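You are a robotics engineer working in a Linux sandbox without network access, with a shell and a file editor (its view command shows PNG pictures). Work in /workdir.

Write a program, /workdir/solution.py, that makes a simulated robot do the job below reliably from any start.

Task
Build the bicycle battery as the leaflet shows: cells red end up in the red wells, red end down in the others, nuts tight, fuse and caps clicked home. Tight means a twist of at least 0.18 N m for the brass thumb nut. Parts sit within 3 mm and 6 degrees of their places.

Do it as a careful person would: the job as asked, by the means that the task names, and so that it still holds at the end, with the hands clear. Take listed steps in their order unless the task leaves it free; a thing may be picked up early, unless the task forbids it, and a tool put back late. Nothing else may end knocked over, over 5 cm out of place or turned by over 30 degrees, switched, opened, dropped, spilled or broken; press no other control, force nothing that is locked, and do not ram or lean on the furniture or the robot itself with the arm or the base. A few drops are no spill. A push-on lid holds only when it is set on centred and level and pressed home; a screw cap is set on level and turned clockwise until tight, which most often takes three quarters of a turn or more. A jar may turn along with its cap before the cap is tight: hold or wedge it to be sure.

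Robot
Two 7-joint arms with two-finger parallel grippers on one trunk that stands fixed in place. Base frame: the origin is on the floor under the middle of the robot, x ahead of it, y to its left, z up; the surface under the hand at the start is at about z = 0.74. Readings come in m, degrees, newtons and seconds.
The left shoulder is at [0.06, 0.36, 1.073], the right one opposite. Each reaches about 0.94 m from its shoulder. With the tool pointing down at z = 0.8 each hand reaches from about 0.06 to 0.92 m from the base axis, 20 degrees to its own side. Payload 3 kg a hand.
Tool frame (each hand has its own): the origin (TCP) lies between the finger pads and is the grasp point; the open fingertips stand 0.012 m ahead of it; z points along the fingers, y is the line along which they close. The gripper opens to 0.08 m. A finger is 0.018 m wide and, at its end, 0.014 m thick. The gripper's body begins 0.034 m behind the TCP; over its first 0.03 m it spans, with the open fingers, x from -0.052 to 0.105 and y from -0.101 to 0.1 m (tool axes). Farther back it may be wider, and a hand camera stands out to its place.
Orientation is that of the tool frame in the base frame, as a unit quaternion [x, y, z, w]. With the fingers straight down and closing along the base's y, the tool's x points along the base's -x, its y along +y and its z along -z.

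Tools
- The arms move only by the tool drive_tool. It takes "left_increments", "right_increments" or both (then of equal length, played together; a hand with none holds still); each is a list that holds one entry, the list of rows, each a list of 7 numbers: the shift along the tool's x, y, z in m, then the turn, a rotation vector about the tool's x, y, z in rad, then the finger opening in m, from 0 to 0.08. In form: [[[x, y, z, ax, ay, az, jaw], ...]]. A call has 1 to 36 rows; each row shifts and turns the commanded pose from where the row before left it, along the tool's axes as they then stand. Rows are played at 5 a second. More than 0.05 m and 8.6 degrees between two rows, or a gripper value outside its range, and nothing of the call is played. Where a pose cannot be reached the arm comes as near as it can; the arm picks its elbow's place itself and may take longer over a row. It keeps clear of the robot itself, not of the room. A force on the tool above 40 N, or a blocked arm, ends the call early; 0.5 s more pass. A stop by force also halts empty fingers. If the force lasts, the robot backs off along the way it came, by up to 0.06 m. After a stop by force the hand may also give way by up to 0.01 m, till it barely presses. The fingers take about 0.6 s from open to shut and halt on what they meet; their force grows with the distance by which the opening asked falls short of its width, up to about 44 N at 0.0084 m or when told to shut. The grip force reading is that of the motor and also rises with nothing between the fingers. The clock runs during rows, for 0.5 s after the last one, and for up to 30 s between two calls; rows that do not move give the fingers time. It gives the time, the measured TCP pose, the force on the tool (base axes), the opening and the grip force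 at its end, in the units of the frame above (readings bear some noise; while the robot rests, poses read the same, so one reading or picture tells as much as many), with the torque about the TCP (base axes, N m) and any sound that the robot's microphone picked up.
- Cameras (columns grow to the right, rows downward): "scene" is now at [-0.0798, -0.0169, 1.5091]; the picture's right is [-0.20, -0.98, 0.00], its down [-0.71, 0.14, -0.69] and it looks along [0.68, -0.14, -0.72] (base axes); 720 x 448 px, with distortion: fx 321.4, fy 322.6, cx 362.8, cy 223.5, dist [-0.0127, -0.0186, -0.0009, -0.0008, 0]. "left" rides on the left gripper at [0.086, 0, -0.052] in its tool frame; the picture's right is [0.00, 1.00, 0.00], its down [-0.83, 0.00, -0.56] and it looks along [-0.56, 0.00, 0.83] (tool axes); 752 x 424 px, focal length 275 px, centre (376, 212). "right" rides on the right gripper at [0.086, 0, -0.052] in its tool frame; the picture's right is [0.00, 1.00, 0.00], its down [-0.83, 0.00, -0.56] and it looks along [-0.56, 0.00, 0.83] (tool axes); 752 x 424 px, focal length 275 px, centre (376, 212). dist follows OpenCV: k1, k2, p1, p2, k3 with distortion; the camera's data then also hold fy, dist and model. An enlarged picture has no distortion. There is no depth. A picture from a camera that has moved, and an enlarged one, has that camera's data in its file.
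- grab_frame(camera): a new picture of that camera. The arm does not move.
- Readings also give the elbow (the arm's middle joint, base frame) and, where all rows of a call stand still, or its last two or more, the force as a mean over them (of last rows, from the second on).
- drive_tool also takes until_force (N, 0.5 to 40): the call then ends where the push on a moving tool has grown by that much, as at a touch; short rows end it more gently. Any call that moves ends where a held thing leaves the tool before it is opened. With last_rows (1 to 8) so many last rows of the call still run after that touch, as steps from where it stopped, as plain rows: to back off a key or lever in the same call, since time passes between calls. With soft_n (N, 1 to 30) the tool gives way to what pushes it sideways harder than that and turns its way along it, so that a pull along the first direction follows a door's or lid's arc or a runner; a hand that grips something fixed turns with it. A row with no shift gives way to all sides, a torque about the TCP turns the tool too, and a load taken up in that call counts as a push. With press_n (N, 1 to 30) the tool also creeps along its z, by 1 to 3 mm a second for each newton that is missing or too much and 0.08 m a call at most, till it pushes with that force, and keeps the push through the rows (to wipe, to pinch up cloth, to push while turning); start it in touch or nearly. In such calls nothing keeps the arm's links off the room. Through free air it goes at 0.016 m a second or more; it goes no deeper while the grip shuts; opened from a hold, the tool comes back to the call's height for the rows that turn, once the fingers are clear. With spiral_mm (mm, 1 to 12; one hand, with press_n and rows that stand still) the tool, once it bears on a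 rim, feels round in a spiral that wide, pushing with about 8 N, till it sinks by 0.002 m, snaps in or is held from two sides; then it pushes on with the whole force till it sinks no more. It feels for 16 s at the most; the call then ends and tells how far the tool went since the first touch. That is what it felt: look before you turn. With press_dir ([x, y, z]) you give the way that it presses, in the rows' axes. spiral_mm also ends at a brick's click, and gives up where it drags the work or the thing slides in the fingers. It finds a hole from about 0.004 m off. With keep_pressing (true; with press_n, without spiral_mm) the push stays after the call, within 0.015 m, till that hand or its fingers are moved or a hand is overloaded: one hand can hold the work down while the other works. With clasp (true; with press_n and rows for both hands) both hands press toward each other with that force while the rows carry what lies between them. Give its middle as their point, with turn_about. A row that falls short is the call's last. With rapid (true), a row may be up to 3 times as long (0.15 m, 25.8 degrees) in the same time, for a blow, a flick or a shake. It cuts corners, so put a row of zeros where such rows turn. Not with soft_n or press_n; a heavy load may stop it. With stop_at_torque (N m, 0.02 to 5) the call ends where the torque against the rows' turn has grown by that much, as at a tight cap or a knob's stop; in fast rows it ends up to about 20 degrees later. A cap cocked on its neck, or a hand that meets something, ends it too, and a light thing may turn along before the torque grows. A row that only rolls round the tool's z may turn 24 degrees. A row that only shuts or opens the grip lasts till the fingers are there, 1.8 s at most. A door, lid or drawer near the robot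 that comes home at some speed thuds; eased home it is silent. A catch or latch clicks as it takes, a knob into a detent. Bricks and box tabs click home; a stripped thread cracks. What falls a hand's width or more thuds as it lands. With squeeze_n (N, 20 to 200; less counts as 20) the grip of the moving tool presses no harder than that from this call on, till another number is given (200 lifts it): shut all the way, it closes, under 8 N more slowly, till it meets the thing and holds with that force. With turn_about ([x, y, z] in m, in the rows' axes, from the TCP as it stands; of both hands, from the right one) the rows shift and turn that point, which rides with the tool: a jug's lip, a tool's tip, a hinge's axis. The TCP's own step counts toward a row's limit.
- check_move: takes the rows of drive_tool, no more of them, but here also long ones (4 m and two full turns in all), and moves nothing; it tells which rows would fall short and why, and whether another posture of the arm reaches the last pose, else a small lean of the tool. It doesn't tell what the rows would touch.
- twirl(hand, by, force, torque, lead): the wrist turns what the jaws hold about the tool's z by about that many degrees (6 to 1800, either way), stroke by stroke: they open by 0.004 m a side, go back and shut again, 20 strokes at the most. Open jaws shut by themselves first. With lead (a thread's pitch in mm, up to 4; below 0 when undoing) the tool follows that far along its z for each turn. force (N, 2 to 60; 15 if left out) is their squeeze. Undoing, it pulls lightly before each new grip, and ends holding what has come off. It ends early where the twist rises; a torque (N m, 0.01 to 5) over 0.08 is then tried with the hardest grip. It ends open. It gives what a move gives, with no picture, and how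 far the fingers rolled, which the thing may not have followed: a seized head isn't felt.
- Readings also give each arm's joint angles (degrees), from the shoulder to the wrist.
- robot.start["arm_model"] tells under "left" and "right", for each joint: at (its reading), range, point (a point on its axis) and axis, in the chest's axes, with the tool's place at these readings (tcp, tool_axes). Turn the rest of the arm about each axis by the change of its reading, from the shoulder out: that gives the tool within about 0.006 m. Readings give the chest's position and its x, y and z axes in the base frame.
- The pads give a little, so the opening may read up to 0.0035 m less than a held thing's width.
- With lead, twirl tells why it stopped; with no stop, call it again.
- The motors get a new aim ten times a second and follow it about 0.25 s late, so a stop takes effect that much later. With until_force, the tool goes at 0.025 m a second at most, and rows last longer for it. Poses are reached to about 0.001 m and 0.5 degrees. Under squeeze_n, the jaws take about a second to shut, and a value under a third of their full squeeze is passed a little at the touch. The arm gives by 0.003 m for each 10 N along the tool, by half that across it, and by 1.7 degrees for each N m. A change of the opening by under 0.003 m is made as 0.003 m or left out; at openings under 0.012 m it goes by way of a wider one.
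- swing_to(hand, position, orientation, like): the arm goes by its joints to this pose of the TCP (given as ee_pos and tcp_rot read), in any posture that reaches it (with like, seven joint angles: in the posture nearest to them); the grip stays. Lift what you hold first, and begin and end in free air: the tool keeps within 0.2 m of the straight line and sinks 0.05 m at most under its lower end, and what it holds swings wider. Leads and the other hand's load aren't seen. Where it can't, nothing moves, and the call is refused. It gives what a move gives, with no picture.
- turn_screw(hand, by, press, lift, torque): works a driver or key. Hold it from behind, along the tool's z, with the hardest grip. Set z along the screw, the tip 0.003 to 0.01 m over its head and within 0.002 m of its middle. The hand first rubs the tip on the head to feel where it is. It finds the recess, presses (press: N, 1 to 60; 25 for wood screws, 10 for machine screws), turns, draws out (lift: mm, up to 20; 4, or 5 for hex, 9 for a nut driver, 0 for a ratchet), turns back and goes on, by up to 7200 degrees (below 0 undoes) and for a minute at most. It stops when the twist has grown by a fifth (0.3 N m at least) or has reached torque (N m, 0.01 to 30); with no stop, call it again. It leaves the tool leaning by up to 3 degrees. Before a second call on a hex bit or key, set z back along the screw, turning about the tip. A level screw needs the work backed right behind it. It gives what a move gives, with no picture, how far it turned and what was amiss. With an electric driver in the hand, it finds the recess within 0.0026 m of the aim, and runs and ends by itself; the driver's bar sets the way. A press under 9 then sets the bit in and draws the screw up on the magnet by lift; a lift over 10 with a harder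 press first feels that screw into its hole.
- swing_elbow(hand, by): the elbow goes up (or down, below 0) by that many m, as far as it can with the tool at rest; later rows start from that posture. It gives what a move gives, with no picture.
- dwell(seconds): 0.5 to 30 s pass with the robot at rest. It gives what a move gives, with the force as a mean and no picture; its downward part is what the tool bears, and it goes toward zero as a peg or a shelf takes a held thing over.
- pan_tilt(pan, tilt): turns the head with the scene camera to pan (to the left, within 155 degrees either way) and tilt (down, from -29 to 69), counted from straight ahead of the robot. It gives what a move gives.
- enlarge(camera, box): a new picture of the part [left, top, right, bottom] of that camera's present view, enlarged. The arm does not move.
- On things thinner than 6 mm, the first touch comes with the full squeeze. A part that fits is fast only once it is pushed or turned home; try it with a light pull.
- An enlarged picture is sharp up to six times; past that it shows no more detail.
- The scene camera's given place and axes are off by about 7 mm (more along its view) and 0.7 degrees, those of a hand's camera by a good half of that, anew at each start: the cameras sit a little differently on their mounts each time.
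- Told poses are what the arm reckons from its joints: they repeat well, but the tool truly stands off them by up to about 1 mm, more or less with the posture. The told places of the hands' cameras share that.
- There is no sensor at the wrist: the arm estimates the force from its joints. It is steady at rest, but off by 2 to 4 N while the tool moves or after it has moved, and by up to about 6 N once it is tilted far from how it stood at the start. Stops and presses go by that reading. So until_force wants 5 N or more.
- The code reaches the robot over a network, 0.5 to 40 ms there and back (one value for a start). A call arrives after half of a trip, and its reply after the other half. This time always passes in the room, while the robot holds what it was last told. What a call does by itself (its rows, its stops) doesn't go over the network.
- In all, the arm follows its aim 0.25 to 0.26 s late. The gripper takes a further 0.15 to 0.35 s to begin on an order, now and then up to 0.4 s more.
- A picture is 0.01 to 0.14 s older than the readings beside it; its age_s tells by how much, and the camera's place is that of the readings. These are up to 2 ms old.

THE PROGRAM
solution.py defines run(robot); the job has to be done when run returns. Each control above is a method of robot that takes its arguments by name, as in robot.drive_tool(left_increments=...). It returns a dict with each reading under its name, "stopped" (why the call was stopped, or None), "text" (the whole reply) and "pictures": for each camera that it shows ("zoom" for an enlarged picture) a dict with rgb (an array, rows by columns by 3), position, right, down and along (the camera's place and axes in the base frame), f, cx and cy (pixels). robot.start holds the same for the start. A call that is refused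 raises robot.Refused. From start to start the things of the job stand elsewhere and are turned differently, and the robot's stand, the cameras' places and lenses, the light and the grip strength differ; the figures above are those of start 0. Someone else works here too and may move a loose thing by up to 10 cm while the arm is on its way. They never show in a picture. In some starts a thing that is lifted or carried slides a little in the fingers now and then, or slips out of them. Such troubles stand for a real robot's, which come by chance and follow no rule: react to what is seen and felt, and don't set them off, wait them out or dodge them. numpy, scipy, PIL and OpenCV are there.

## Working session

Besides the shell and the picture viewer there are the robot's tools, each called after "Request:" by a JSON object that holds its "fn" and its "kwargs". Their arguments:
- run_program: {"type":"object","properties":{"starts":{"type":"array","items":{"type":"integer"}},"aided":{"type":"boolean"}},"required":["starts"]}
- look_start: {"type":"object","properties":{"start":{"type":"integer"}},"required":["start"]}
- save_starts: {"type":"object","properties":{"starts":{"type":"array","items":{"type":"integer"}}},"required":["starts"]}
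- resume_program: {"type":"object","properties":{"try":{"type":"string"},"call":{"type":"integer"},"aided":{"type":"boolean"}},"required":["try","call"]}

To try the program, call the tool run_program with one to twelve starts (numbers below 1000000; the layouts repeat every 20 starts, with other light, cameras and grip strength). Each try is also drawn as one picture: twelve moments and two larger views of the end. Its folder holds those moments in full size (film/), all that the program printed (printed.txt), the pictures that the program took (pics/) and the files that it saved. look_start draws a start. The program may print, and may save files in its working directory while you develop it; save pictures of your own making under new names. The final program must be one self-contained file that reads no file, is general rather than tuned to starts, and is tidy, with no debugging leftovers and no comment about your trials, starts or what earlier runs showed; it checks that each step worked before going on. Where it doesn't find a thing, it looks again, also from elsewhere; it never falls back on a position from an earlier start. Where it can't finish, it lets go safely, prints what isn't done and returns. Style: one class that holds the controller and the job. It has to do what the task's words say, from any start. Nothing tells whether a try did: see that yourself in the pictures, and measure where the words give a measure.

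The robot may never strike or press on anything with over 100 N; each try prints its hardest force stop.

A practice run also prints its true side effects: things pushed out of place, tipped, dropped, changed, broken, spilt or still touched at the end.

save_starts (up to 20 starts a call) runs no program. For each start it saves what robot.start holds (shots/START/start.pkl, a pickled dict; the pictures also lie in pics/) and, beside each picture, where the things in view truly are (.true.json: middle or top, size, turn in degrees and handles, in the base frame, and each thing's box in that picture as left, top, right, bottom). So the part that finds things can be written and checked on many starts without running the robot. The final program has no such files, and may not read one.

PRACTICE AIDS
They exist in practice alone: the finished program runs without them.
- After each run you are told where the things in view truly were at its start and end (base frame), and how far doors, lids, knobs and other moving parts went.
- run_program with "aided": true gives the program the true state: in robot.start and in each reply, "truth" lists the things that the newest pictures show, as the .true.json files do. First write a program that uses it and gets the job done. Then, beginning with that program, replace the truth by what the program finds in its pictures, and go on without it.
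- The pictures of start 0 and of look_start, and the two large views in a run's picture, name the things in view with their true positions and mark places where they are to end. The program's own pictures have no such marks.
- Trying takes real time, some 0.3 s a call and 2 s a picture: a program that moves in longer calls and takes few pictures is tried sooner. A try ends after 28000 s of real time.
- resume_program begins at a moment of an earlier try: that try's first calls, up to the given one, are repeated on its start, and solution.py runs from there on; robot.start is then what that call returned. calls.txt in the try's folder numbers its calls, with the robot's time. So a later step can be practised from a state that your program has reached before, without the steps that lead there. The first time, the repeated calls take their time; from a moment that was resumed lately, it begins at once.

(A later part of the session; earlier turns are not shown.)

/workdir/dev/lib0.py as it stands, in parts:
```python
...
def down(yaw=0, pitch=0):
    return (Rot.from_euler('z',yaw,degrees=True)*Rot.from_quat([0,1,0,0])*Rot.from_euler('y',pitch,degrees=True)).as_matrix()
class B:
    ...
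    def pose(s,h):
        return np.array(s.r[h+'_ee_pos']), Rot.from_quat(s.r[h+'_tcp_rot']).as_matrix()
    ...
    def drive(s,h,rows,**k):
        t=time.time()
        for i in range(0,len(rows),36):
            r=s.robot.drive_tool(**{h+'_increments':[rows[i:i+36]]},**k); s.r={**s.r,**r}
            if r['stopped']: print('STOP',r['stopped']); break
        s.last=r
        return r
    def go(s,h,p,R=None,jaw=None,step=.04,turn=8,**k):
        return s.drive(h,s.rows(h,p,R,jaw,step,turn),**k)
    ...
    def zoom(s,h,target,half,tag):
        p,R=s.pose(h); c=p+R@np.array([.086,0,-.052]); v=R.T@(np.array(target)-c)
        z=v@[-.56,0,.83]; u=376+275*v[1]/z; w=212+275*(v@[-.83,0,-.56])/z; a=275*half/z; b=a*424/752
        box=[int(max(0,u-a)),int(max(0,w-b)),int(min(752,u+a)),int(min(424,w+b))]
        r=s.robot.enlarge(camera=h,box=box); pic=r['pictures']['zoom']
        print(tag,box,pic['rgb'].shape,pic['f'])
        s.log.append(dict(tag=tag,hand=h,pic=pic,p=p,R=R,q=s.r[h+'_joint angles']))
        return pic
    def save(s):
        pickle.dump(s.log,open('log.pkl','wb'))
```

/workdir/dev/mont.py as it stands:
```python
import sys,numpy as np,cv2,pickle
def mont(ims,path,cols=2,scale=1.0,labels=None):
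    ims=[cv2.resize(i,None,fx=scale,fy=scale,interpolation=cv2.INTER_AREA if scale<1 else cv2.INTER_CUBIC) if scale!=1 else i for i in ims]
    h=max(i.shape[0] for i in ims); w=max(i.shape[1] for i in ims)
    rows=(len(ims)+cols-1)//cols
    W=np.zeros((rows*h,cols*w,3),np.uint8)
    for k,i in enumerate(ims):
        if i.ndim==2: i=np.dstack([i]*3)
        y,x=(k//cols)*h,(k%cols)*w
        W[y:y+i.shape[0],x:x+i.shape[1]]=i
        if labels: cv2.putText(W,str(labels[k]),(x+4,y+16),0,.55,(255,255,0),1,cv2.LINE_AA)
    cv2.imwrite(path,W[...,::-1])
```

View /workdir/v/a.png

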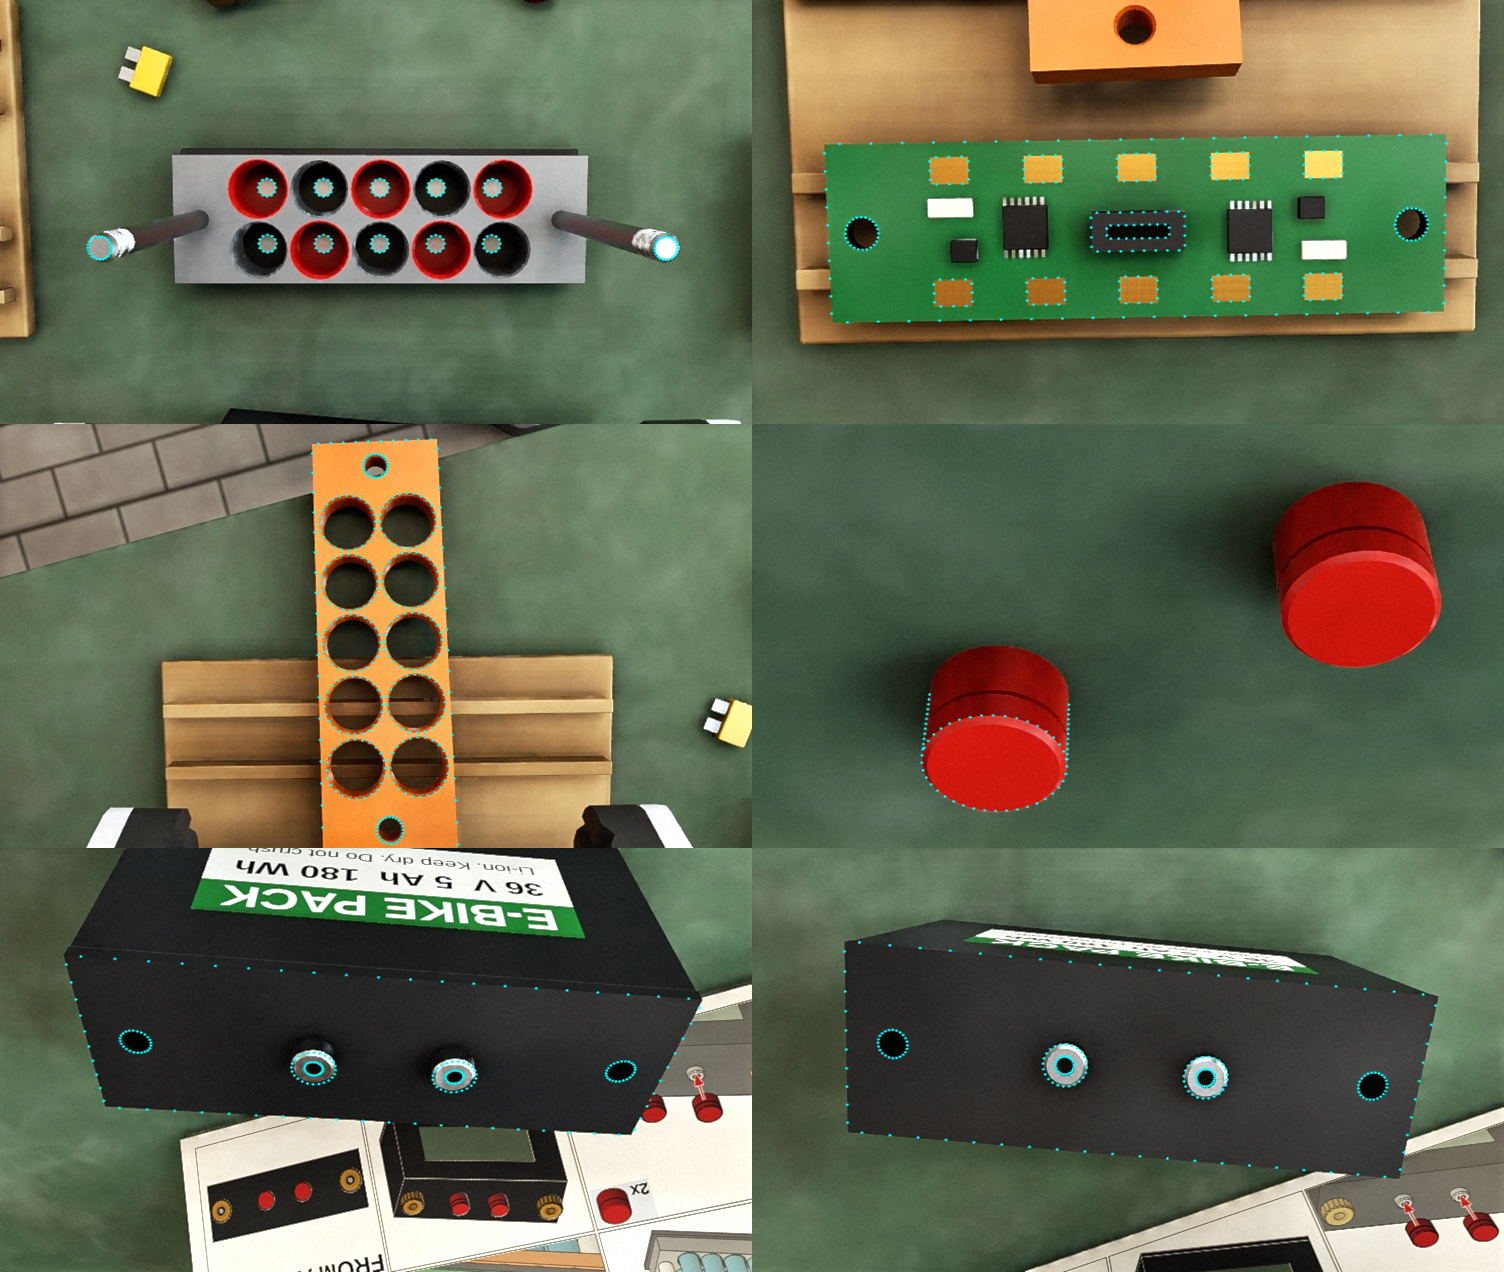

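```bash
cd /workdir; cat > dev/e3.py <<'EOF'
def run(robot):
    b=B(robot)
    def rep(h,p,R,tag):
        r=robot.grab_frame(camera=h); pic=r['pictures'][h]
        q,Q=b.pose(h); print(tag,'err',(q-p)*1000,np.degrees(Rot.from_matrix(R.T@Q).as_rotvec()),'F',b.r[h+'_contact_force'],pic['position'],pic['along'],b.r['time_s'])
    print(robot.grab_frame(camera='left')['text'])
    p=np.array([.5,.25,.95]);R=down(0)
    for p,R in [(p,R),(p+[.1,-.1,0],down(-40))]:
        b.go('left',p,R); rep('left',p,R,'go')
        for i in range(2):
            b.r={**b.r,**robot.dwell(seconds=.5)}; rep('left',p,R,'dwell')
        b.drive('left',[[0,0,0,0,0,0,.08]]); rep('left',p,R,'zero')
        for i in range(3):
            b.go('left',p,R); rep('left',p,R,'corr')
        for i in range(3):
            b.drive('left',[[0.0002,0,0,0,0,0,.08]]); rep('left',p,R,'step.2')
        b.drive('left',[[0,0,.005,0,0,0,.08]]*8); rep('left',p-[0,0,.04],R,'down')
    # look at the right hand with the left camera
    b.go('left',[.42,.3,1.05],down(0))
    b.go('right',[.5,-.2,1.0],down(0))
    Rl=down(-90,-56+8)
    b.go('left',[.5,.08,1.1],down(-60))
    b.go('left',[.5,.06,1.09],Rl); print(b.pose('left'),b.r['left_joint angles'])
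    for yaw,jaw in [(0,.08),(0,.02),(90,.08),(90,0.0),(90,.021),(180,.021)]:
        b.go('right',[.5,-.2,1.0],down(yaw),jaw=jaw); b.drive('right',[[0,0,0,0,0,0,jaw]]*3)
        b.zoom('left',[.5,-.2,1.04],.17,'hand'); b.log[-1]['other']=b.pose('right')
        print(jaw,b.r['right_gripper_width'],b.r['right_gripper_force'])
        b.log.append(dict(pic=robot.grab_frame(camera='right')['pictures']['right']))
    b.go('right',[.5,-.4,1.05],down(90))
    b.go('left',[.7,.3,.95],down(-90,-20)); b.log.append(dict(pic=robot.grab_frame(camera='left')['pictures']['left']))
    b.go('left',[.45,.3,1.0],down(0,-20)); b.log.append(dict(pic=robot.grab_frame(camera='left')['pictures']['left']))
    b.save()
EOF
cat dev/lib0.py dev/e3.py > solution.py
```

```text
(no output)
```

Request:
{"fn": "run_program", "kwargs": {"starts": [0]}}

```text
start 0: the program ran to its end; ended at 57 s after 78 calls; force stops 0; side effects: none; picture: runs/005_start0/film.png
truly, at the start (base frame, m): battery base middle [0.638, -0.197, 0.801], turned -105.0 degrees; lithium cell middle [0.685, 0.04, 0.78], turned -105.0 degrees; lithium cell middle [0.721, 0.173, 0.78], turned -105.0 degrees; lithium cell middle [0.746, 0.071, 0.78], turned -105.0 degrees; lithium cell middle [0.709, 0.129, 0.78], turned -105.0 degrees; lithium cell middle [0.734, 0.027, 0.78], turned -105.0 degrees; lithium cell middle [0.769, 0.16, 0.78], turned -105.0 degrees; lithium cell middle [0.697, 0.084, 0.78], turned -105.0 degrees; lithium cell middle [0.722, -0.017, 0.78], turned -105.0 degrees; lithium cell middle [0.757, 0.116, 0.78], turned -105.0 degrees; lithium cell middle [0.673, -0.004, 0.78], turned -105.0 degrees; cell holder middle [0.473, -0.425, 0.759], turned -13.0 degrees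; contact board middle [0.593, -0.453, 0.765], turned -104.0 degrees; battery cover middle [0.766, -0.216, 0.797], turned 70.0 degrees; spacer tube middle [0.599, 0.143, 0.758], turned -121.0 degrees; spacer tube middle [0.449, -0.153, 0.758], turned -1.0 degrees
truly, at the end (base frame, m): battery base middle [0.638, -0.197, 0.801], turned -105.0 degrees; lithium cell middle [0.685, 0.04, 0.78], turned -105.0 degrees; lithium cell middle [0.721, 0.173, 0.78], turned -105.0 degrees; lithium cell middle [0.746, 0.071, 0.78], turned -105.0 degrees; lithium cell middle [0.709, 0.129, 0.78], turned -105.0 degrees; lithium cell middle [0.734, 0.027, 0.78], turned -105.0 degrees; lithium cell middle [0.769, 0.16, 0.78], turned -105.0 degrees; lithium cell middle [0.697, 0.084, 0.78], turned -105.0 degrees; lithium cell middle [0.722, -0.017, 0.78], turned -105.0 degrees; lithium cell middle [0.757, 0.116, 0.78], turned -105.0 degrees; lithium cell middle [0.673, -0.004, 0.78], turned -105.0 degrees; cell holder middle [0.473, -0.425, 0.759], turned -13.0 degrees; contact board middle [0.593, -0.453, 0.765], turned -104.0 degrees; battery cover middle [0.766, -0.216, 0.797], turned 70.0 degrees; spacer tube middle [0.599, 0.143, 0.758], turned -121.0 degrees; spacer tube middle [0.449, -0.153, 0.758], turned -1.0 degrees
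0.3, 0.2] [0.4134 0.2498 0.9997] [ 0.5678 -0.0009 -0.8231] 6.5
step.2 err [ 0.  -0.4 -0.7] [ 0.1146 -0.4584 -0.1146] F [-1.2, 0.3, 0.2] [0.4135 0.2498 0.9998] [ 0.5677 -0.001  -0.8232] 7.3
step.2 err [ 0.  -0.4 -0.8] [ 0.1146 -0.4584 -0.1146] F [-1.2, 0.3, 0.2] [0.4135 0.2498 0.9998] [ 0.5676 -0.001  -0.8232] 8.0
step.2 err [-1.1 -0.1 -0.8] [ 0.1146 -0.4584 -0.1146] F [-0.9, 0.2, 0.2] [0.4125 0.25   1.    ] [ 0.568  -0.0008 -0.823 ] 8.7
down err [-0.6 -0.1 -0.4] [ 0.1146 -0.4584  0.    ] F [0.9, -0.1, 1.1] [0.4132 0.2499 0.9598] [ 0.5674 -0.0012 -0.8234] 10.9
go err [ 0.5 -1.3  0.3] [-0.0685  0.1469  0.2403] F [1.0, 1.5, 0.8] [0.5351 0.2047 1.0015] [ 0.4279 -0.3619 -0.8282] 12.6
dwell err [ 0.1 -0.9  0. ] [-0.1077  0.0392  0.1327] F [1.0, 1.1, 1.4] [0.5343 0.2049 1.001 ] [ 0.4306 -0.3615 -0.8271] 13.6
dwell err [ 0.1 -1.  -0.1] [-0.1077  0.0392  0.1327] F [0.9, 1.1, 1.4] [0.5343 0.2049 1.001 ] [ 0.4305 -0.3615 -0.8271] 14.6
zero err [ 0.1 -1.  -0.1] [-0.1077  0.0392  0.1327] F [1.0, 1.1, 1.4] [0.5343 0.2049 1.001 ] [ 0.4305 -0.3615 -0.8271] 15.4
corr err [ 0.4  0.1 -0.2] [-0.1077  0.0392  0.1327] F [0.6, 0.6, 1.4] [0.5344 0.2059 1.0009] [ 0.4306 -0.3613 -0.8271] 16.1
corr err [-0.8  0.5 -0.2] [-0.1077  0.0392  0.1327] F [1.2, 0.4, 0.8] [0.5332 0.2062 1.0011] [ 0.4309 -0.3614 -0.8269] 16.8
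corr err [ 0.2  0.  -0.3] [-0.1077  0.0392  0.1327] F [0.0, 0.3, 0.3] [0.5343 0.2059 1.001 ] [ 0.4306 -0.3615 -0.827 ] 17.5
step.2 err [ 0.1  0.  -0.3] [-0.1077  0.0392  0.1327] F [-0.1, 0.3, 0.4] [0.5342 0.2059 1.0011] [ 0.4308 -0.3615 -0.8269] 18.3
step.2 err [ 0.1  0.  -0.3] [-0.1077  0.0392  0.1327] F [0.0, 0.3, 0.4] [0.5342 0.2059 1.0011] [ 0.4308 -0.3615 -0.8269] 19.0
step.2 err [ 0.1  0.  -0.3] [-0.1077  0.0392  0.1327] F [0.0, 0.3, 0.3] [0.5342 0.2059 1.0011] [ 0.4308 -0.3615 -0.8269] 19.7
down err [-0.3  0.4  0.8] [-0.1077  0.0392  0.1327] F [-0.1, -0.6, 1.9] [0.534  0.206  0.9617] [ 0.4309 -0.3612 -0.827 ] 21.8
(array([0.4997, 0.0592, 1.0898]), array([[ 0.0007,  1.    , -0.0019],
       [ 0.667 , -0.0019, -0.7451],
       [-0.7451, -0.0007, -0.667 ]])) [35.0, -9.9, -9.9, 134.9, 60.0, 49.1, -104.4]
hand [245, 159, 508, 308] (424, 752, 3) 782.7
0.08 0.0799 0.1
hand [245, 159, 508, 308] (424, 752, 3) 782.7
0.02 0.0202 0.0
hand [245, 159, 508, 308] (424, 752, 3) 782.7
0.08 0.0799 0.0
hand [245, 159, 508, 308] (424, 752, 3) 782.7
0.0 0.0 34.4
hand [245, 159, 508, 308] (424, 752, 3) 782.7
0.021 0.0211 0.1
hand [245, 159, 508, 308] (424, 752, 3) 782.7
0.021 0.0211 0.1
```

```bash
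cd /workdir; head -c 3800 runs/005_start0/printed.txt; python3 -c "
import sys; sys.path.insert(0,'dev')
from mont import *
L=pickle.load(open('runs/005_start0/log.pkl','rb'))
mont([L[i]['pic']['rgb'] for i in (0,2,4,6,1,7,12,13)],'v/a.png')
"
```

```text
taken
go err [-0.2 -0.2  0.8] [0.1146 0.     0.    ] F [0.1, -1.0, 0.3] [0.4139 0.2501 1.0022] [ 0.5615 -0.0022 -0.8274] 1.6
dwell err [ 0.  -0.3  0.3] [ 0.      0.1146 -0.1146] F [-0.1, 0.0, 0.4] [0.4142 0.2499 1.0017] [ 0.5606  0.0006 -0.8281] 2.6
dwell err [ 0.  -0.3  0.4] [ 0.      0.1146 -0.1146] F [-0.1, 0.0, 0.4] [0.4142 0.2499 1.0017] [ 0.5606  0.0005 -0.828 ] 3.6
zero err [ 0.  -0.3  0.3] [ 0.      0.1146 -0.1146] F [-0.1, 0.0, 0.4] [0.4142 0.2499 1.0017] [ 0.5606  0.0005 -0.828 ] 4.4
corr err [ 0.  -0.3  0.3] [ 0.      0.1146 -0.1146] F [-0.1, 0.0, 0.4] [0.4142 0.2499 1.0017] [ 0.5606  0.0005 -0.828 ] 5.1
corr err [0.2 0.7 0.2] [0.     0.1146 0.    ] F [0.0, -0.3, 0.1] [0.4145 0.2507 1.0018] [ 0.5608  0.0003 -0.828 ] 5.8
corr err [-0.1 -0.4 -0.8] [ 0.1146 -0.4584 -0.1146] F [-1.3, 0.3, 0.2] [0.4134 0.2498 0.9997] [ 0.5678 -0.0009 -0.8231] 6.5
step.2 err [ 0.  -0.4 -0.7] [ 0.1146 -0.4584 -0.1146] F [-1.2, 0.3, 0.2] [0.4135 0.2498 0.9998] [ 0.5677 -0.001  -0.8232] 7.3
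step.2 err [ 0.  -0.4 -0.8] [ 0.1146 -0.4584 -0.1146] F [-1.2, 0.3, 0.2] [0.4135 0.2498 0.9998] [ 0.5676 -0.001  -0.8232] 8.0
step.2 err [-1.1 -0.1 -0.8] [ 0.1146 -0.4584 -0.1146] F [-0.9, 0.2, 0.2] [0.4125 0.25   1.    ] [ 0.568  -0.0008 -0.823 ] 8.7
down err [-0.6 -0.1 -0.4] [ 0.1146 -0.4584  0.    ] F [0.9, -0.1, 1.1] [0.4132 0.2499 0.9598] [ 0.5674 -0.0012 -0.8234] 10.9
go err [ 0.5 -1.3  0.3] [-0.0685  0.1469  0.2403] F [1.0, 1.5, 0.8] [0.5351 0.2047 1.0015] [ 0.4279 -0.3619 -0.8282] 12.6
dwell err [ 0.1 -0.9  0. ] [-0.1077  0.0392  0.1327] F [1.0, 1.1, 1.4] [0.5343 0.2049 1.001 ] [ 0.4306 -0.3615 -0.8271] 13.6
dwell err [ 0.1 -1.  -0.1] [-0.1077  0.0392  0.1327] F [0.9, 1.1, 1.4] [0.5343 0.2049 1.001 ] [ 0.4305 -0.3615 -0.8271] 14.6
zero err [ 0.1 -1.  -0.1] [-0.1077  0.0392  0.1327] F [1.0, 1.1, 1.4] [0.5343 0.2049 1.001 ] [ 0.4305 -0.3615 -0.8271] 15.4
corr err [ 0.4  0.1 -0.2] [-0.1077  0.0392  0.1327] F [0.6, 0.6, 1.4] [0.5344 0.2059 1.0009] [ 0.4306 -0.3613 -0.8271] 16.1
corr err [-0.8  0.5 -0.2] [-0.1077  0.0392  0.1327] F [1.2, 0.4, 0.8] [0.5332 0.2062 1.0011] [ 0.4309 -0.3614 -0.8269] 16.8
corr err [ 0.2  0.  -0.3] [-0.1077  0.0392  0.1327] F [0.0, 0.3, 0.3] [0.5343 0.2059 1.001 ] [ 0.4306 -0.3615 -0.827 ] 17.5
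step.2 err [ 0.1  0.  -0.3] [-0.1077  0.0392  0.1327] F [-0.1, 0.3, 0.4] [0.5342 0.2059 1.0011] [ 0.4308 -0.3615 -0.8269] 18.3
step.2 err [ 0.1  0.  -0.3] [-0.1077  0.0392  0.1327] F [0.0, 0.3, 0.4] [0.5342 0.2059 1.0011] [ 0.4308 -0.3615 -0.8269] 19.0
step.2 err [ 0.1  0.  -0.3] [-0.1077  0.0392  0.1327] F [0.0, 0.3, 0.3] [0.5342 0.2059 1.0011] [ 0.4308 -0.3615 -0.8269] 19.7
down err [-0.3  0.4  0.8] [-0.1077  0.0392  0.1327] F [-0.1, -0.6, 1.9] [0.534  0.206  0.9617] [ 0.4309 -0.3612 -0.827 ] 21.8
(array([0.4997, 0.0592, 1.0898]), array([[ 0.0007,  1.    , -0.0019],
       [ 0.667 , -0.0019, -0.7451],
       [-0.7451, -0.0007, -0.667 ]])) [35.0, -9.9, -9.9, 134.9, 60.0, 49.1, -104.4]
hand [245, 159, 508, 308] (424, 752, 3) 782.7
0.08 0.0799 0.1
hand [245, 159, 508, 308] (424, 752, 3) 782.7
0.02 0.0202 0.0
hand [245, 159, 508, 308] (424, 752, 3) 782.7
0.08 0.0799 0.0
hand [245, 159, 508, 308] (424, 752, 3) 782.7
0.0 0.0 34.4
hand [245, 159, 508, 308] (424, 752, 3) 782.7
0.021 0.0211 0.1
hand [245, 159, 508, 308] (424, 752, 3) 782.7
0.021 0.0211 0.1
```

View /workdir/v/a.png

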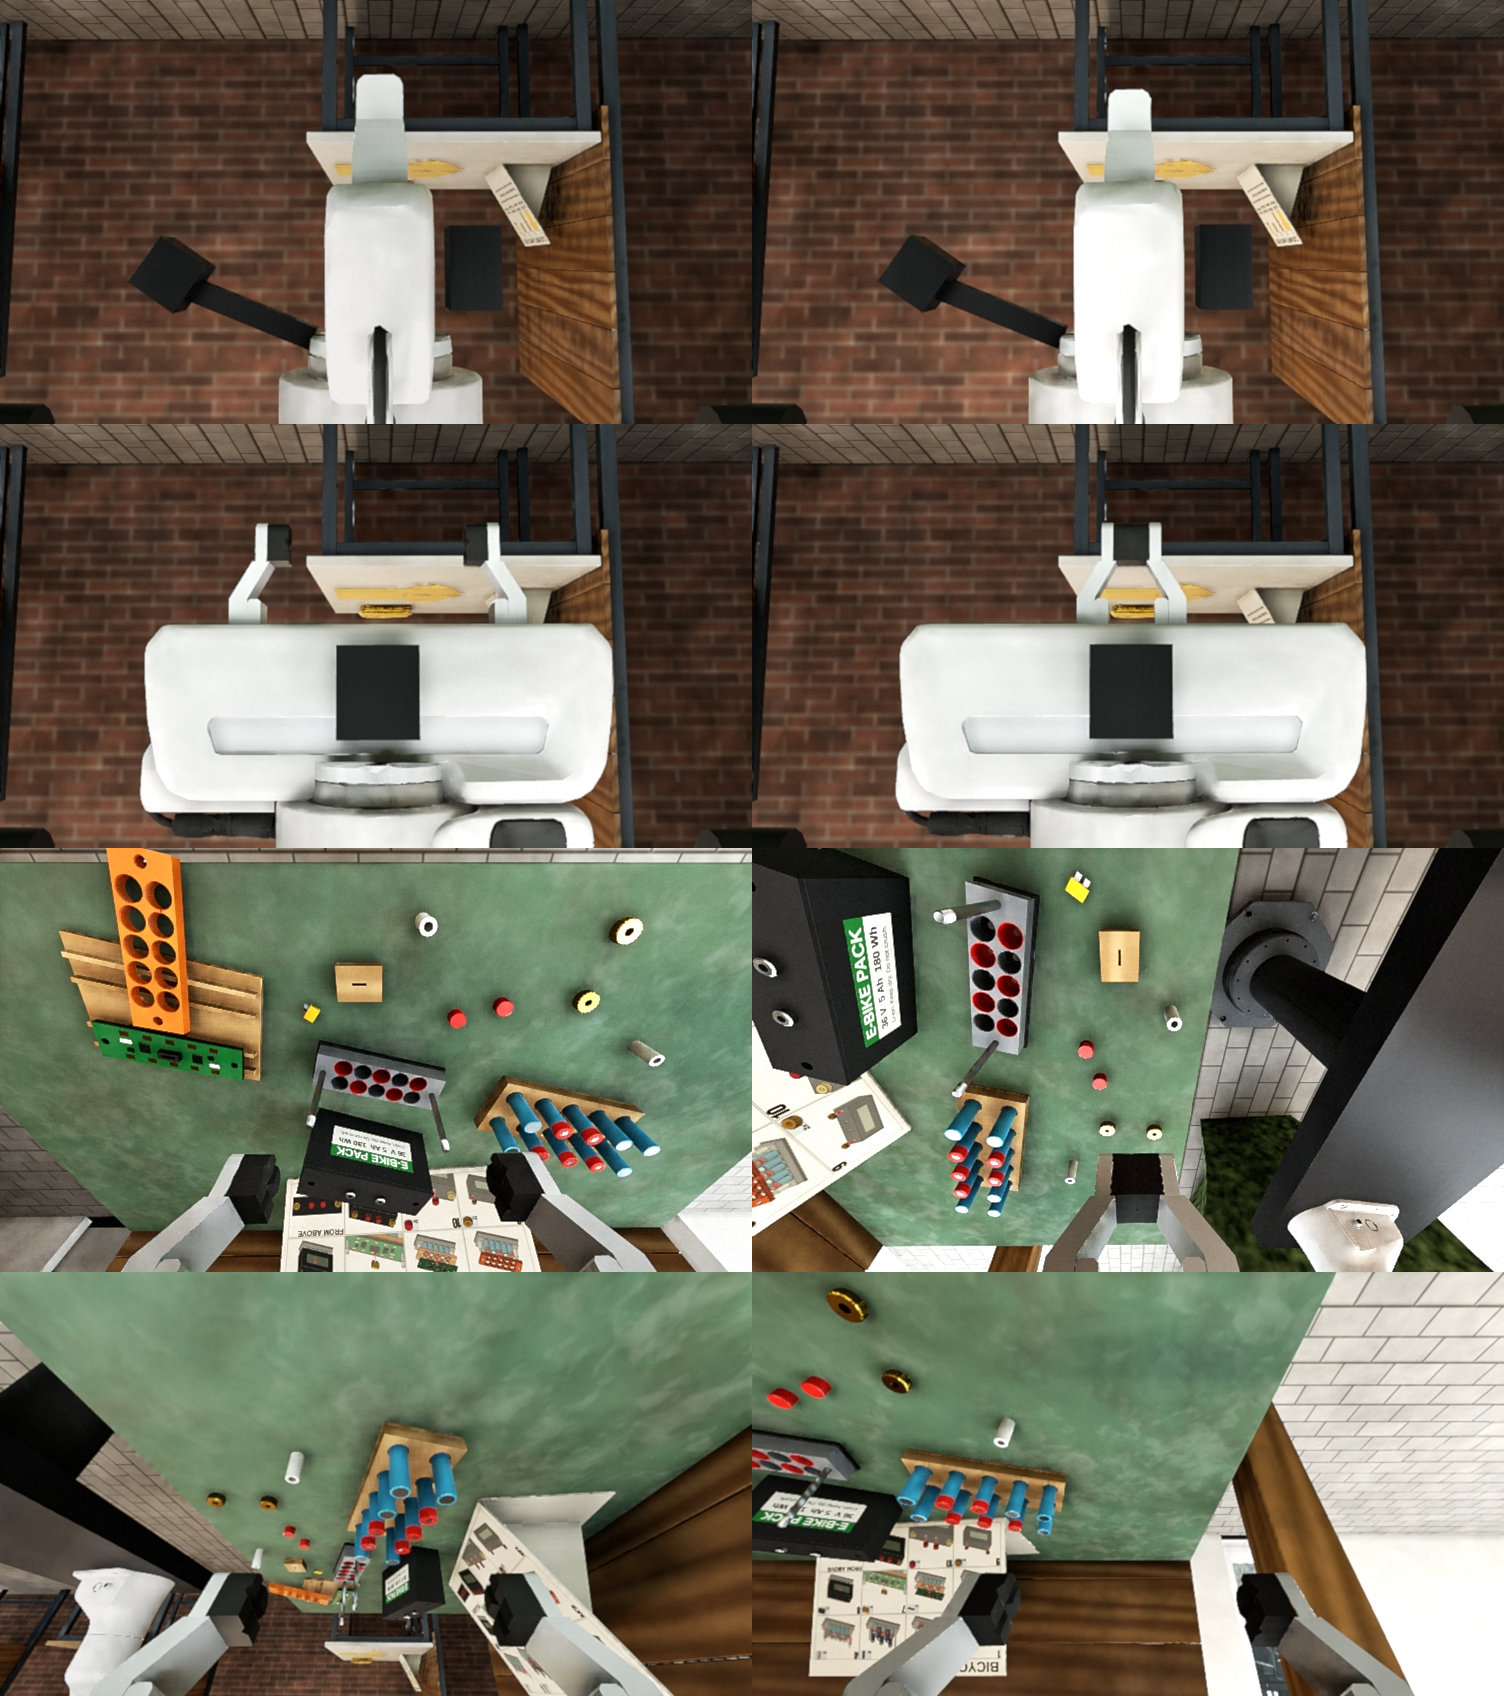

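```bash
cd /workdir; cat > dev/e4.py <<'EOF'
def run(robot):
    b=B(robot); h='left'
    p,R=b.pose(h)
    def step(tag,rows,**k):
        nonlocal p,R
        for r in rows:
            p=p+R@np.array(r[:3]); R=R@Rot.from_rotvec(r[3:6]).as_matrix()
        b.drive(h,rows,**k); q,Q=b.pose(h)
        b.log.append((tag,R.T@(q-p)*1000,np.degrees(Rot.from_matrix(R.T@Q).as_rotvec()),b.r[h+'_contact_force'],b.r['time_s']))
    Z=[0,0,0,0,0,0,.08]
    def row(i,v):
        r=list(Z); r[i]=v; return r
    for i in range(10): step('x.2',[row(0,.0002),Z])
    for i in range(8): step('x.6',[row(0,.0006),Z])
    for i in range(8): step('x+-1.5',[row(0,.0015*(-1)**i),Z])
    for i in range(8): step('y+-10',[row(1,.01*(-1)**i),Z])
    for i in range(8): step('z+-30',[row(2,.005*(-1)**i)]*6+[Z])
    for i in range(6): step('zslow',[row(2,.0003*(-1)**i)]*20+[Z])
    for i in range(10): step('rz.1',[row(5,math.radians(.1)),Z])
    for i in range(8): step('rz+-2',[row(5,math.radians(2)*(-1)**i),Z])
    for i in range(6): step('outback',[row(0,.002),row(0,-.002),Z])
    for i in range(6): step('zuntil',[row(2,.005*(-1)**i)]*4+[Z],until_force=8)
    for i in range(6): step('zsoft',[row(2,.005*(-1)**i)]*4+[Z],soft_n=5)
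    b.save()
EOF
cat dev/lib0.py dev/e4.py > solution.py
```

```text
(no output)
```

Request:
{"fn": "run_program", "kwargs": {"starts": [5]}}

```text
start 5: the program ran to its end; ended at 117 s after 84 calls; force stops 0; side effects: none; picture: runs/006_start5/film.png
truly, at the start (base frame, m): 
truly, at the end (base frame, m):
```

```bash
cd /workdir; python3 -c "
import pickle,numpy as np
np.set_printoptions(precision=2, suppress=True)
for l in pickle.load(open('runs/006_start5/log.pkl','rb')): print(l[0],' '.join('%.1f'%v for v in l[1]),'|',' '.join('%.1f'%v for v in l[2]))
"
```

```text
x.2 -0.3 -0.2 0.0 | 0.0 0.0 0.0
x.2 -0.4 0.0 0.0 | -0.0 -0.1 -0.0
x.2 -0.6 0.0 0.0 | 0.0 0.0 0.0
x.2 0.0 0.2 -0.1 | -0.0 -0.1 -0.0
x.2 -0.2 0.2 -0.1 | 0.0 0.0 0.0
x.2 -0.4 0.2 -0.1 | -0.0 -0.1 -0.0
x.2 -0.6 0.2 -0.1 | 0.0 0.0 0.0
x.2 -0.8 0.2 -0.1 | 0.0 0.0 0.0
x.2 0.2 0.2 0.0 | -0.0 -0.1 -0.0
x.2 0.0 0.2 0.0 | 0.0 0.0 0.0
x.6 -0.6 0.2 0.0 | 0.0 0.0 0.0
x.6 -0.3 -0.7 -0.2 | -0.0 -0.1 -0.0
x.6 0.2 -0.6 -0.2 | -0.0 -0.1 -0.0
x.6 -0.5 -0.6 -0.1 | 0.0 0.0 0.0
x.6 -0.0 -0.5 -0.2 | -0.0 -0.1 -0.0
x.6 -0.6 -0.4 -0.2 | 0.0 0.0 0.0
x.6 -0.4 -0.1 0.0 | -0.0 -0.1 -0.0
x.6 0.2 -0.1 -0.1 | -0.0 -0.1 -0.0
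x+-1.5 -0.4 -0.1 -0.3 | -0.0 -0.1 -0.0
x+-1.5 0.1 -0.2 -0.2 | 0.0 0.0 0.0
x+-1.5 -0.3 -0.1 -0.4 | -0.0 -0.1 -0.0
x+-1.5 0.1 -0.0 0.0 | 0.0 0.0 0.0
x+-1.5 -0.6 0.1 -0.1 | -0.0 -0.1 -0.0
x+-1.5 0.1 -0.0 -0.3 | 0.0 0.0 0.0
x+-1.5 -0.3 -0.0 -0.2 | -0.0 -0.1 -0.0
x+-1.5 0.2 0.1 -0.2 | 0.0 0.0 0.0
y+-10 0.2 -0.6 -0.1 | -0.0 -0.1 -0.0
y+-10 -0.1 -0.1 -0.1 | 0.0 0.0 0.0
y+-10 0.0 0.1 -0.1 | -0.0 -0.1 -0.0
y+-10 -0.1 -0.4 -0.2 | 0.0 0.0 0.0
y+-10 -0.4 -0.5 -0.1 | -0.0 -0.1 -0.0
y+-10 -0.2 -0.0 0.0 | 0.0 0.0 0.0
y+-10 -0.2 -0.0 -0.1 | -0.0 -0.1 -0.0
y+-10 -0.1 -0.1 0.1 | 0.0 0.0 0.0
z+-30 -0.2 -0.2 0.3 | 0.0 0.0 0.0
z+-30 0.2 -0.2 0.1 | -0.0 -0.1 -0.0
z+-30 0.1 -0.1 0.4 | 0.0 0.0 0.0
z+-30 -0.1 -0.3 0.0 | -0.0 -0.1 -0.0
z+-30 0.1 -0.3 0.2 | 0.0 0.0 0.0
z+-30 -0.2 -0.0 0.1 | 0.0 0.0 0.0
z+-30 -0.4 -0.0 0.4 | 0.0 0.0 0.0
z+-30 -0.3 0.1 -0.4 | -0.0 -0.1 -0.0
zslow -0.2 0.2 0.0 | 0.0 0.0 0.0
zslow -0.1 0.1 -0.3 | -0.0 -0.1 -0.0
zslow -0.1 -0.0 0.0 | 0.0 0.0 0.0
zslow -0.2 0.1 -0.4 | -0.0 -0.1 -0.0
zslow -0.2 0.2 -0.3 | 0.0 0.0 0.0
zslow -0.2 0.1 -0.3 | -0.0 -0.1 -0.0
rz.1 -0.2 0.1 -0.2 | 0.0 0.0 -0.1
rz.1 -0.2 0.1 -0.2 | 0.0 0.0 -0.2
rz.1 -0.2 0.1 -0.2 | 0.0 0.0 0.2
rz.1 -0.2 0.1 -0.2 | 0.0 0.0 0.1
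rz.1 -0.2 0.1 -0.2 | 0.0 0.0 -0.0
rz.1 -0.2 0.1 -0.2 | 0.0 0.0 -0.1
rz.1 -0.2 0.1 -0.2 | 0.0 0.0 -0.2
rz.1 -0.2 0.1 -0.2 | 0.0 0.0 0.2
rz.1 -0.2 0.1 -0.2 | 0.0 0.0 0.1
rz.1 -0.2 0.1 -0.2 | 0.0 0.0 0.0
rz+-2 -0.2 0.1 -0.2 | 0.0 0.0 -0.1
rz+-2 -0.2 0.1 -0.2 | 0.0 0.0 0.0
rz+-2 -0.2 0.1 -0.2 | 0.0 0.0 -0.0
rz+-2 -0.2 0.1 -0.2 | 0.0 0.0 0.1
rz+-2 -0.2 0.1 -0.2 | 0.0 0.0 0.2
rz+-2 -0.2 0.1 -0.2 | 0.0 0.0 -0.1
rz+-2 -0.2 0.1 -0.2 | 0.0 0.0 0.2
rz+-2 -0.2 0.1 -0.1 | 0.0 0.0 -0.1
outback -0.3 0.3 -0.2 | 0.0 0.0 -0.1
outback 0.2 -0.1 -0.2 | 0.0 0.0 -0.1
outback -0.3 -0.0 -0.1 | 0.0 0.0 -0.1
outback -0.1 0.1 -0.2 | 0.0 0.0 -0.1
outback 0.0 0.3 -0.2 | 0.0 0.0 -0.1
outback 0.0 0.3 -0.2 | 0.0 0.0 -0.1
zuntil 0.0 0.5 -0.3 | 0.0 0.0 -0.1
zuntil -0.3 -0.4 0.0 | 0.0 0.0 -0.1
zuntil -0.5 -0.4 -0.6 | 0.0 0.0 -0.1
zuntil -0.2 -0.3 -0.3 | 0.0 0.0 -0.1
zuntil -0.0 -0.3 0.1 | 0.0 0.0 -0.1
zuntil -0.4 -0.0 -0.2 | 0.0 0.0 -0.1
zsoft -0.6 -0.1 -0.5 | 0.0 0.0 -0.1
zsoft -0.1 -0.2 -0.2 | 0.0 0.0 -0.1
zsoft -0.2 -0.3 -0.1 | 0.0 0.0 -0.1
zsoft 0.1 -0.1 -0.3 | 0.5 -0.0 -0.1
zsoft 0.1 -0.0 0.1 | 0.5 -0.0 -0.1
zsoft -0.1 -0.0 -0.3 | 0.5 -0.0 -0.1
```

```bash
cd /workdir; cat > dev/e5.py <<'EOF'
def run(robot):
    b=B(robot); t0=time.time()
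    rows={}
    for h,y in (('left',.2),('right',-.24)):
        R=down(0,22); p=np.array([.5,y,1.27])-R@np.array([.086,0,-.052])
        rows[h]=b.rows(h,p,R)
    n=max(map(len,rows.values()))+1
    for h in rows: rows[h]+= [[0,0,0,0,0,0,.08]]*(n-len(rows[h]))
    b.r={**b.r,**robot.drive_tool(left_increments=[rows['left']],right_increments=[rows['right']])}
    t1=time.time()
    for h in rows:
        pics=[robot.grab_frame(camera=h)['pictures'][h]]
        for u in (0,1):
            for v in (0,1):
                pics.append(robot.enlarge(camera=h,box=[94+u*282,v*159,94+(u+1)*282,(v+1)*159])['pictures']['zoom'])
        b.log.append(dict(hand=h,pics=pics,pose=b.pose(h),q=b.r[h+'_joint angles']))
    b.log.append({k:v for k,v in robot.start.items() if k!='pictures'})
    print(t1-t0,time.time()-t1,b.r['time_s'],[(p['f'],p['cx'],p['cy']) for p in pics])
    b.save()
EOF
cat dev/lib0.py dev/e5.py > solution.py
```

```text
(no output)
```

Request:
{"fn": "run_program", "kwargs": {"starts": [25,33,35,37]}}

```text
start 25: the program ran to its end; ended at 2 s after 11 calls; force stops 0; side effects: none; picture: runs/007_start25/film.png
truly, at the start (base frame, m): 
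truly, at the end (base frame, m): 
1.0141847133636475 7.340557336807251 1.8 [(275.0, 376.0, 212.0), (733.4, 752.0, 565.3), (733.4, 752.0, 141.3), (733.4, 0.0, 565.3), (733.4, 0.0, 141.3)]

start 33: the program ran to its end; ended at 2 s after 11 calls; force stops 0; side effects: none; picture: runs/007_start33/film.png
truly, at the start (base frame, m): 
truly, at the end (base frame, m): 
1.0020229816436768 6.585898399353027 1.8 [(275.0, 376.0, 212.0), (733.4, 752.0, 565.3), (733.4, 752.0, 141.3), (733.4, 0.0, 565.3), (733.4, 0.0, 141.3)]

start 35: the program ran to its end; ended at 2 s after 11 calls; force stops 0; side effects: none; picture: runs/007_start35/film.png
truly, at the start (base frame, m): 
truly, at the end (base frame, m): 
0.9289932250976562 6.97480845451355 1.6 [(275.0, 376.0, 212.0), (733.4, 752.0, 565.3), (733.4, 752.0, 141.3), (733.4, 0.0, 565.3), (733.4, 0.0, 141.3)]

start 37: the program ran to its end; ended at 2 s after 11 calls; force stops 0; side effects: none; picture: runs/007_start37/film.png
truly, at the start (base frame, m): 
truly, at the end (base frame, m): 
0.9044971466064453 6.2104010581970215 1.6 [(275.0, 376.0, 212.0), (733.4, 752.0, 565.3), (733.4, 752.0, 141.3), (733.4, 0.0, 565.3), (733.4, 0.0, 141.3)]
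```

```bash
cd /workdir; ls runs; python3 -c "
import sys,glob; sys.path.insert(0,'dev')
from mont import *
out=[]
for d in sorted(glob.glob('runs/*_start3[57]')):
  L=pickle.load(open(d+'/log.pkl','rb'))
  for l in L[:2]:
    p=[q['rgb'] for q in l['pics']]; print(l['q'])
    out.append(np.vstack([np.hstack([p[1],p[3]]),np.hstack([p[2],p[4]])]))
mont(out,'v/a.png',scale=.6)
"
```

```text
002_start0
003_start0
004_start0
005_start0
006_start5
007_start25
007_start33
007_start35
007_start37
[12.6, 8.2, 3.0, 88.3, 5.3, 104.7, 15.8]
[11.2, 6.4, 0.5, 90.4, 4.3, 104.7, 11.9]
[10.2, 8.3, 5.6, 88.1, 5.2, 104.8, 16.1]
[7.8, 6.3, 4.0, 90.7, 4.1, 104.6, 12.1]
```

View /workdir/v/a.png

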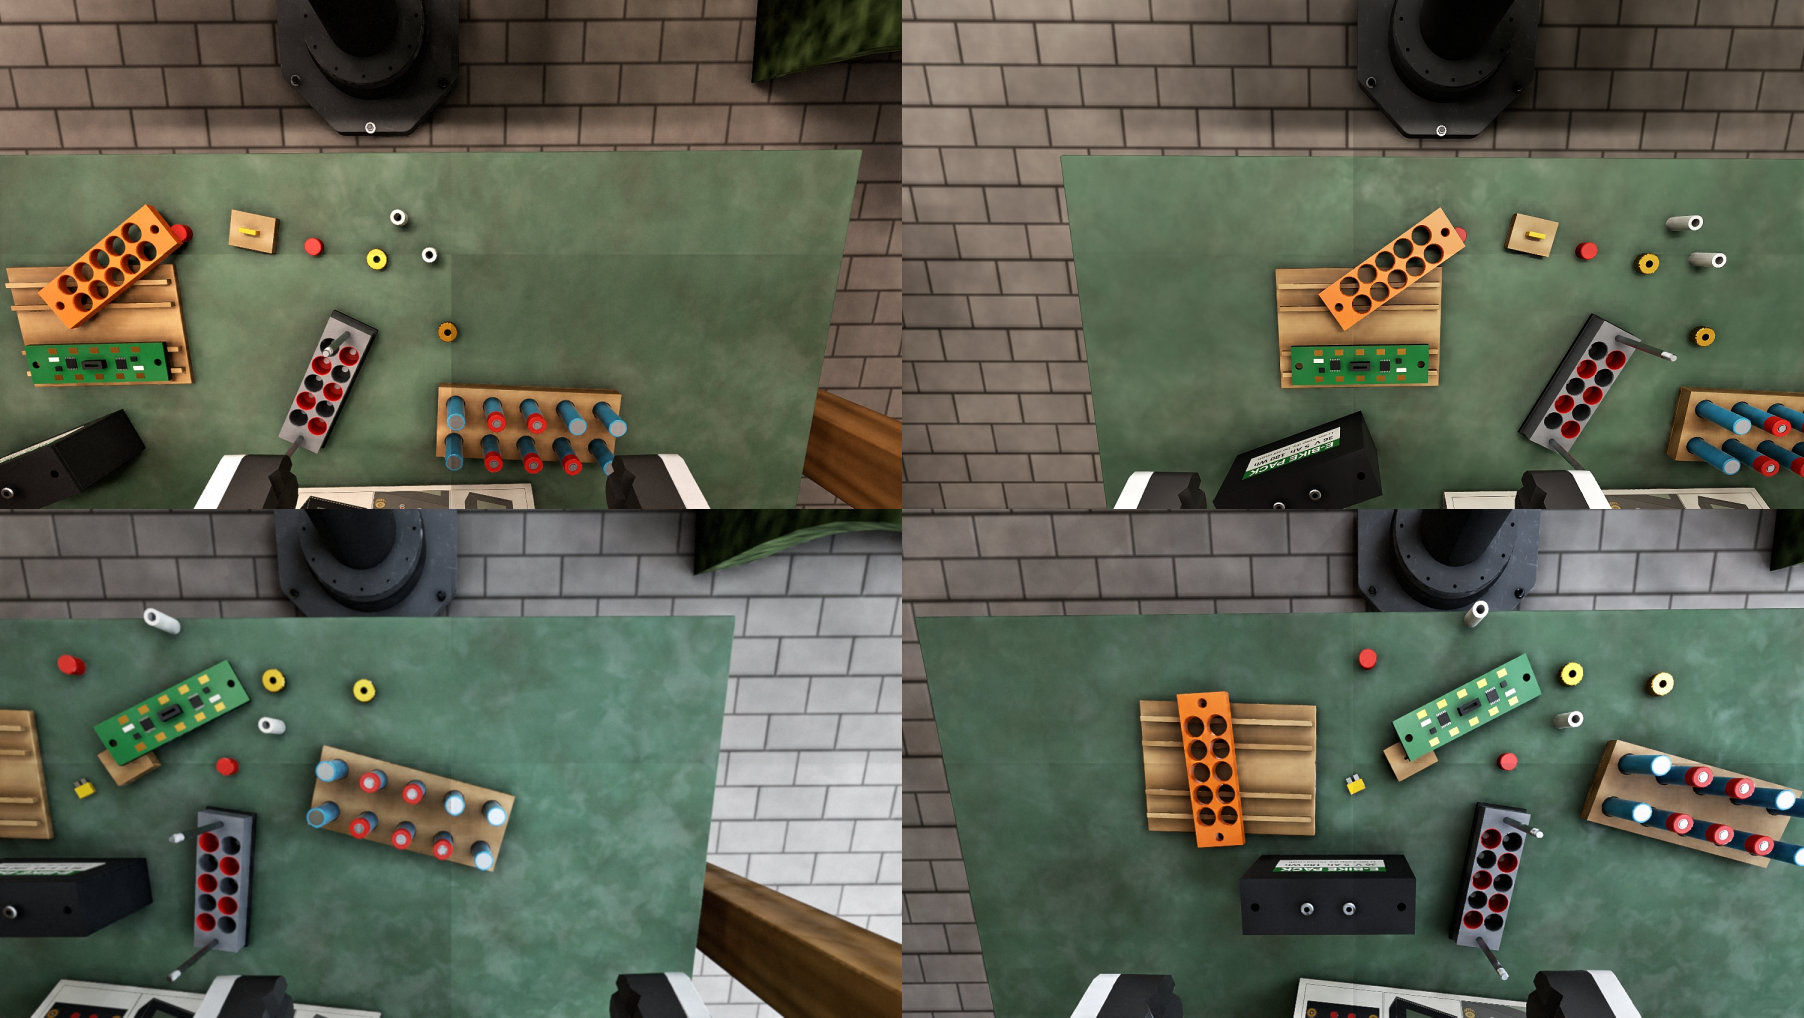

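```bash
cd /workdir; sed -i 's/R=down(0,22); p=np.array(\[.5,y,1.27\])/R=down(0,21); p=np.array([.56,y,1.32])/; s/(.left.,.2),(.right.,-.24)/("left",.18),("right",-.24)/' dev/e5.py; sed -i '/print(t1-t0/d' dev/e5.py; cat dev/lib0.py dev/e5.py > solution.py; grep -n "down(0\|left\",." dev/e5.py
```

```text
4:    for h,y in (("left",.18),("right",-.24)):
5:        R=down(0,21); p=np.array([.56,y,1.32])-R@np.array([.086,0,-.052])
```

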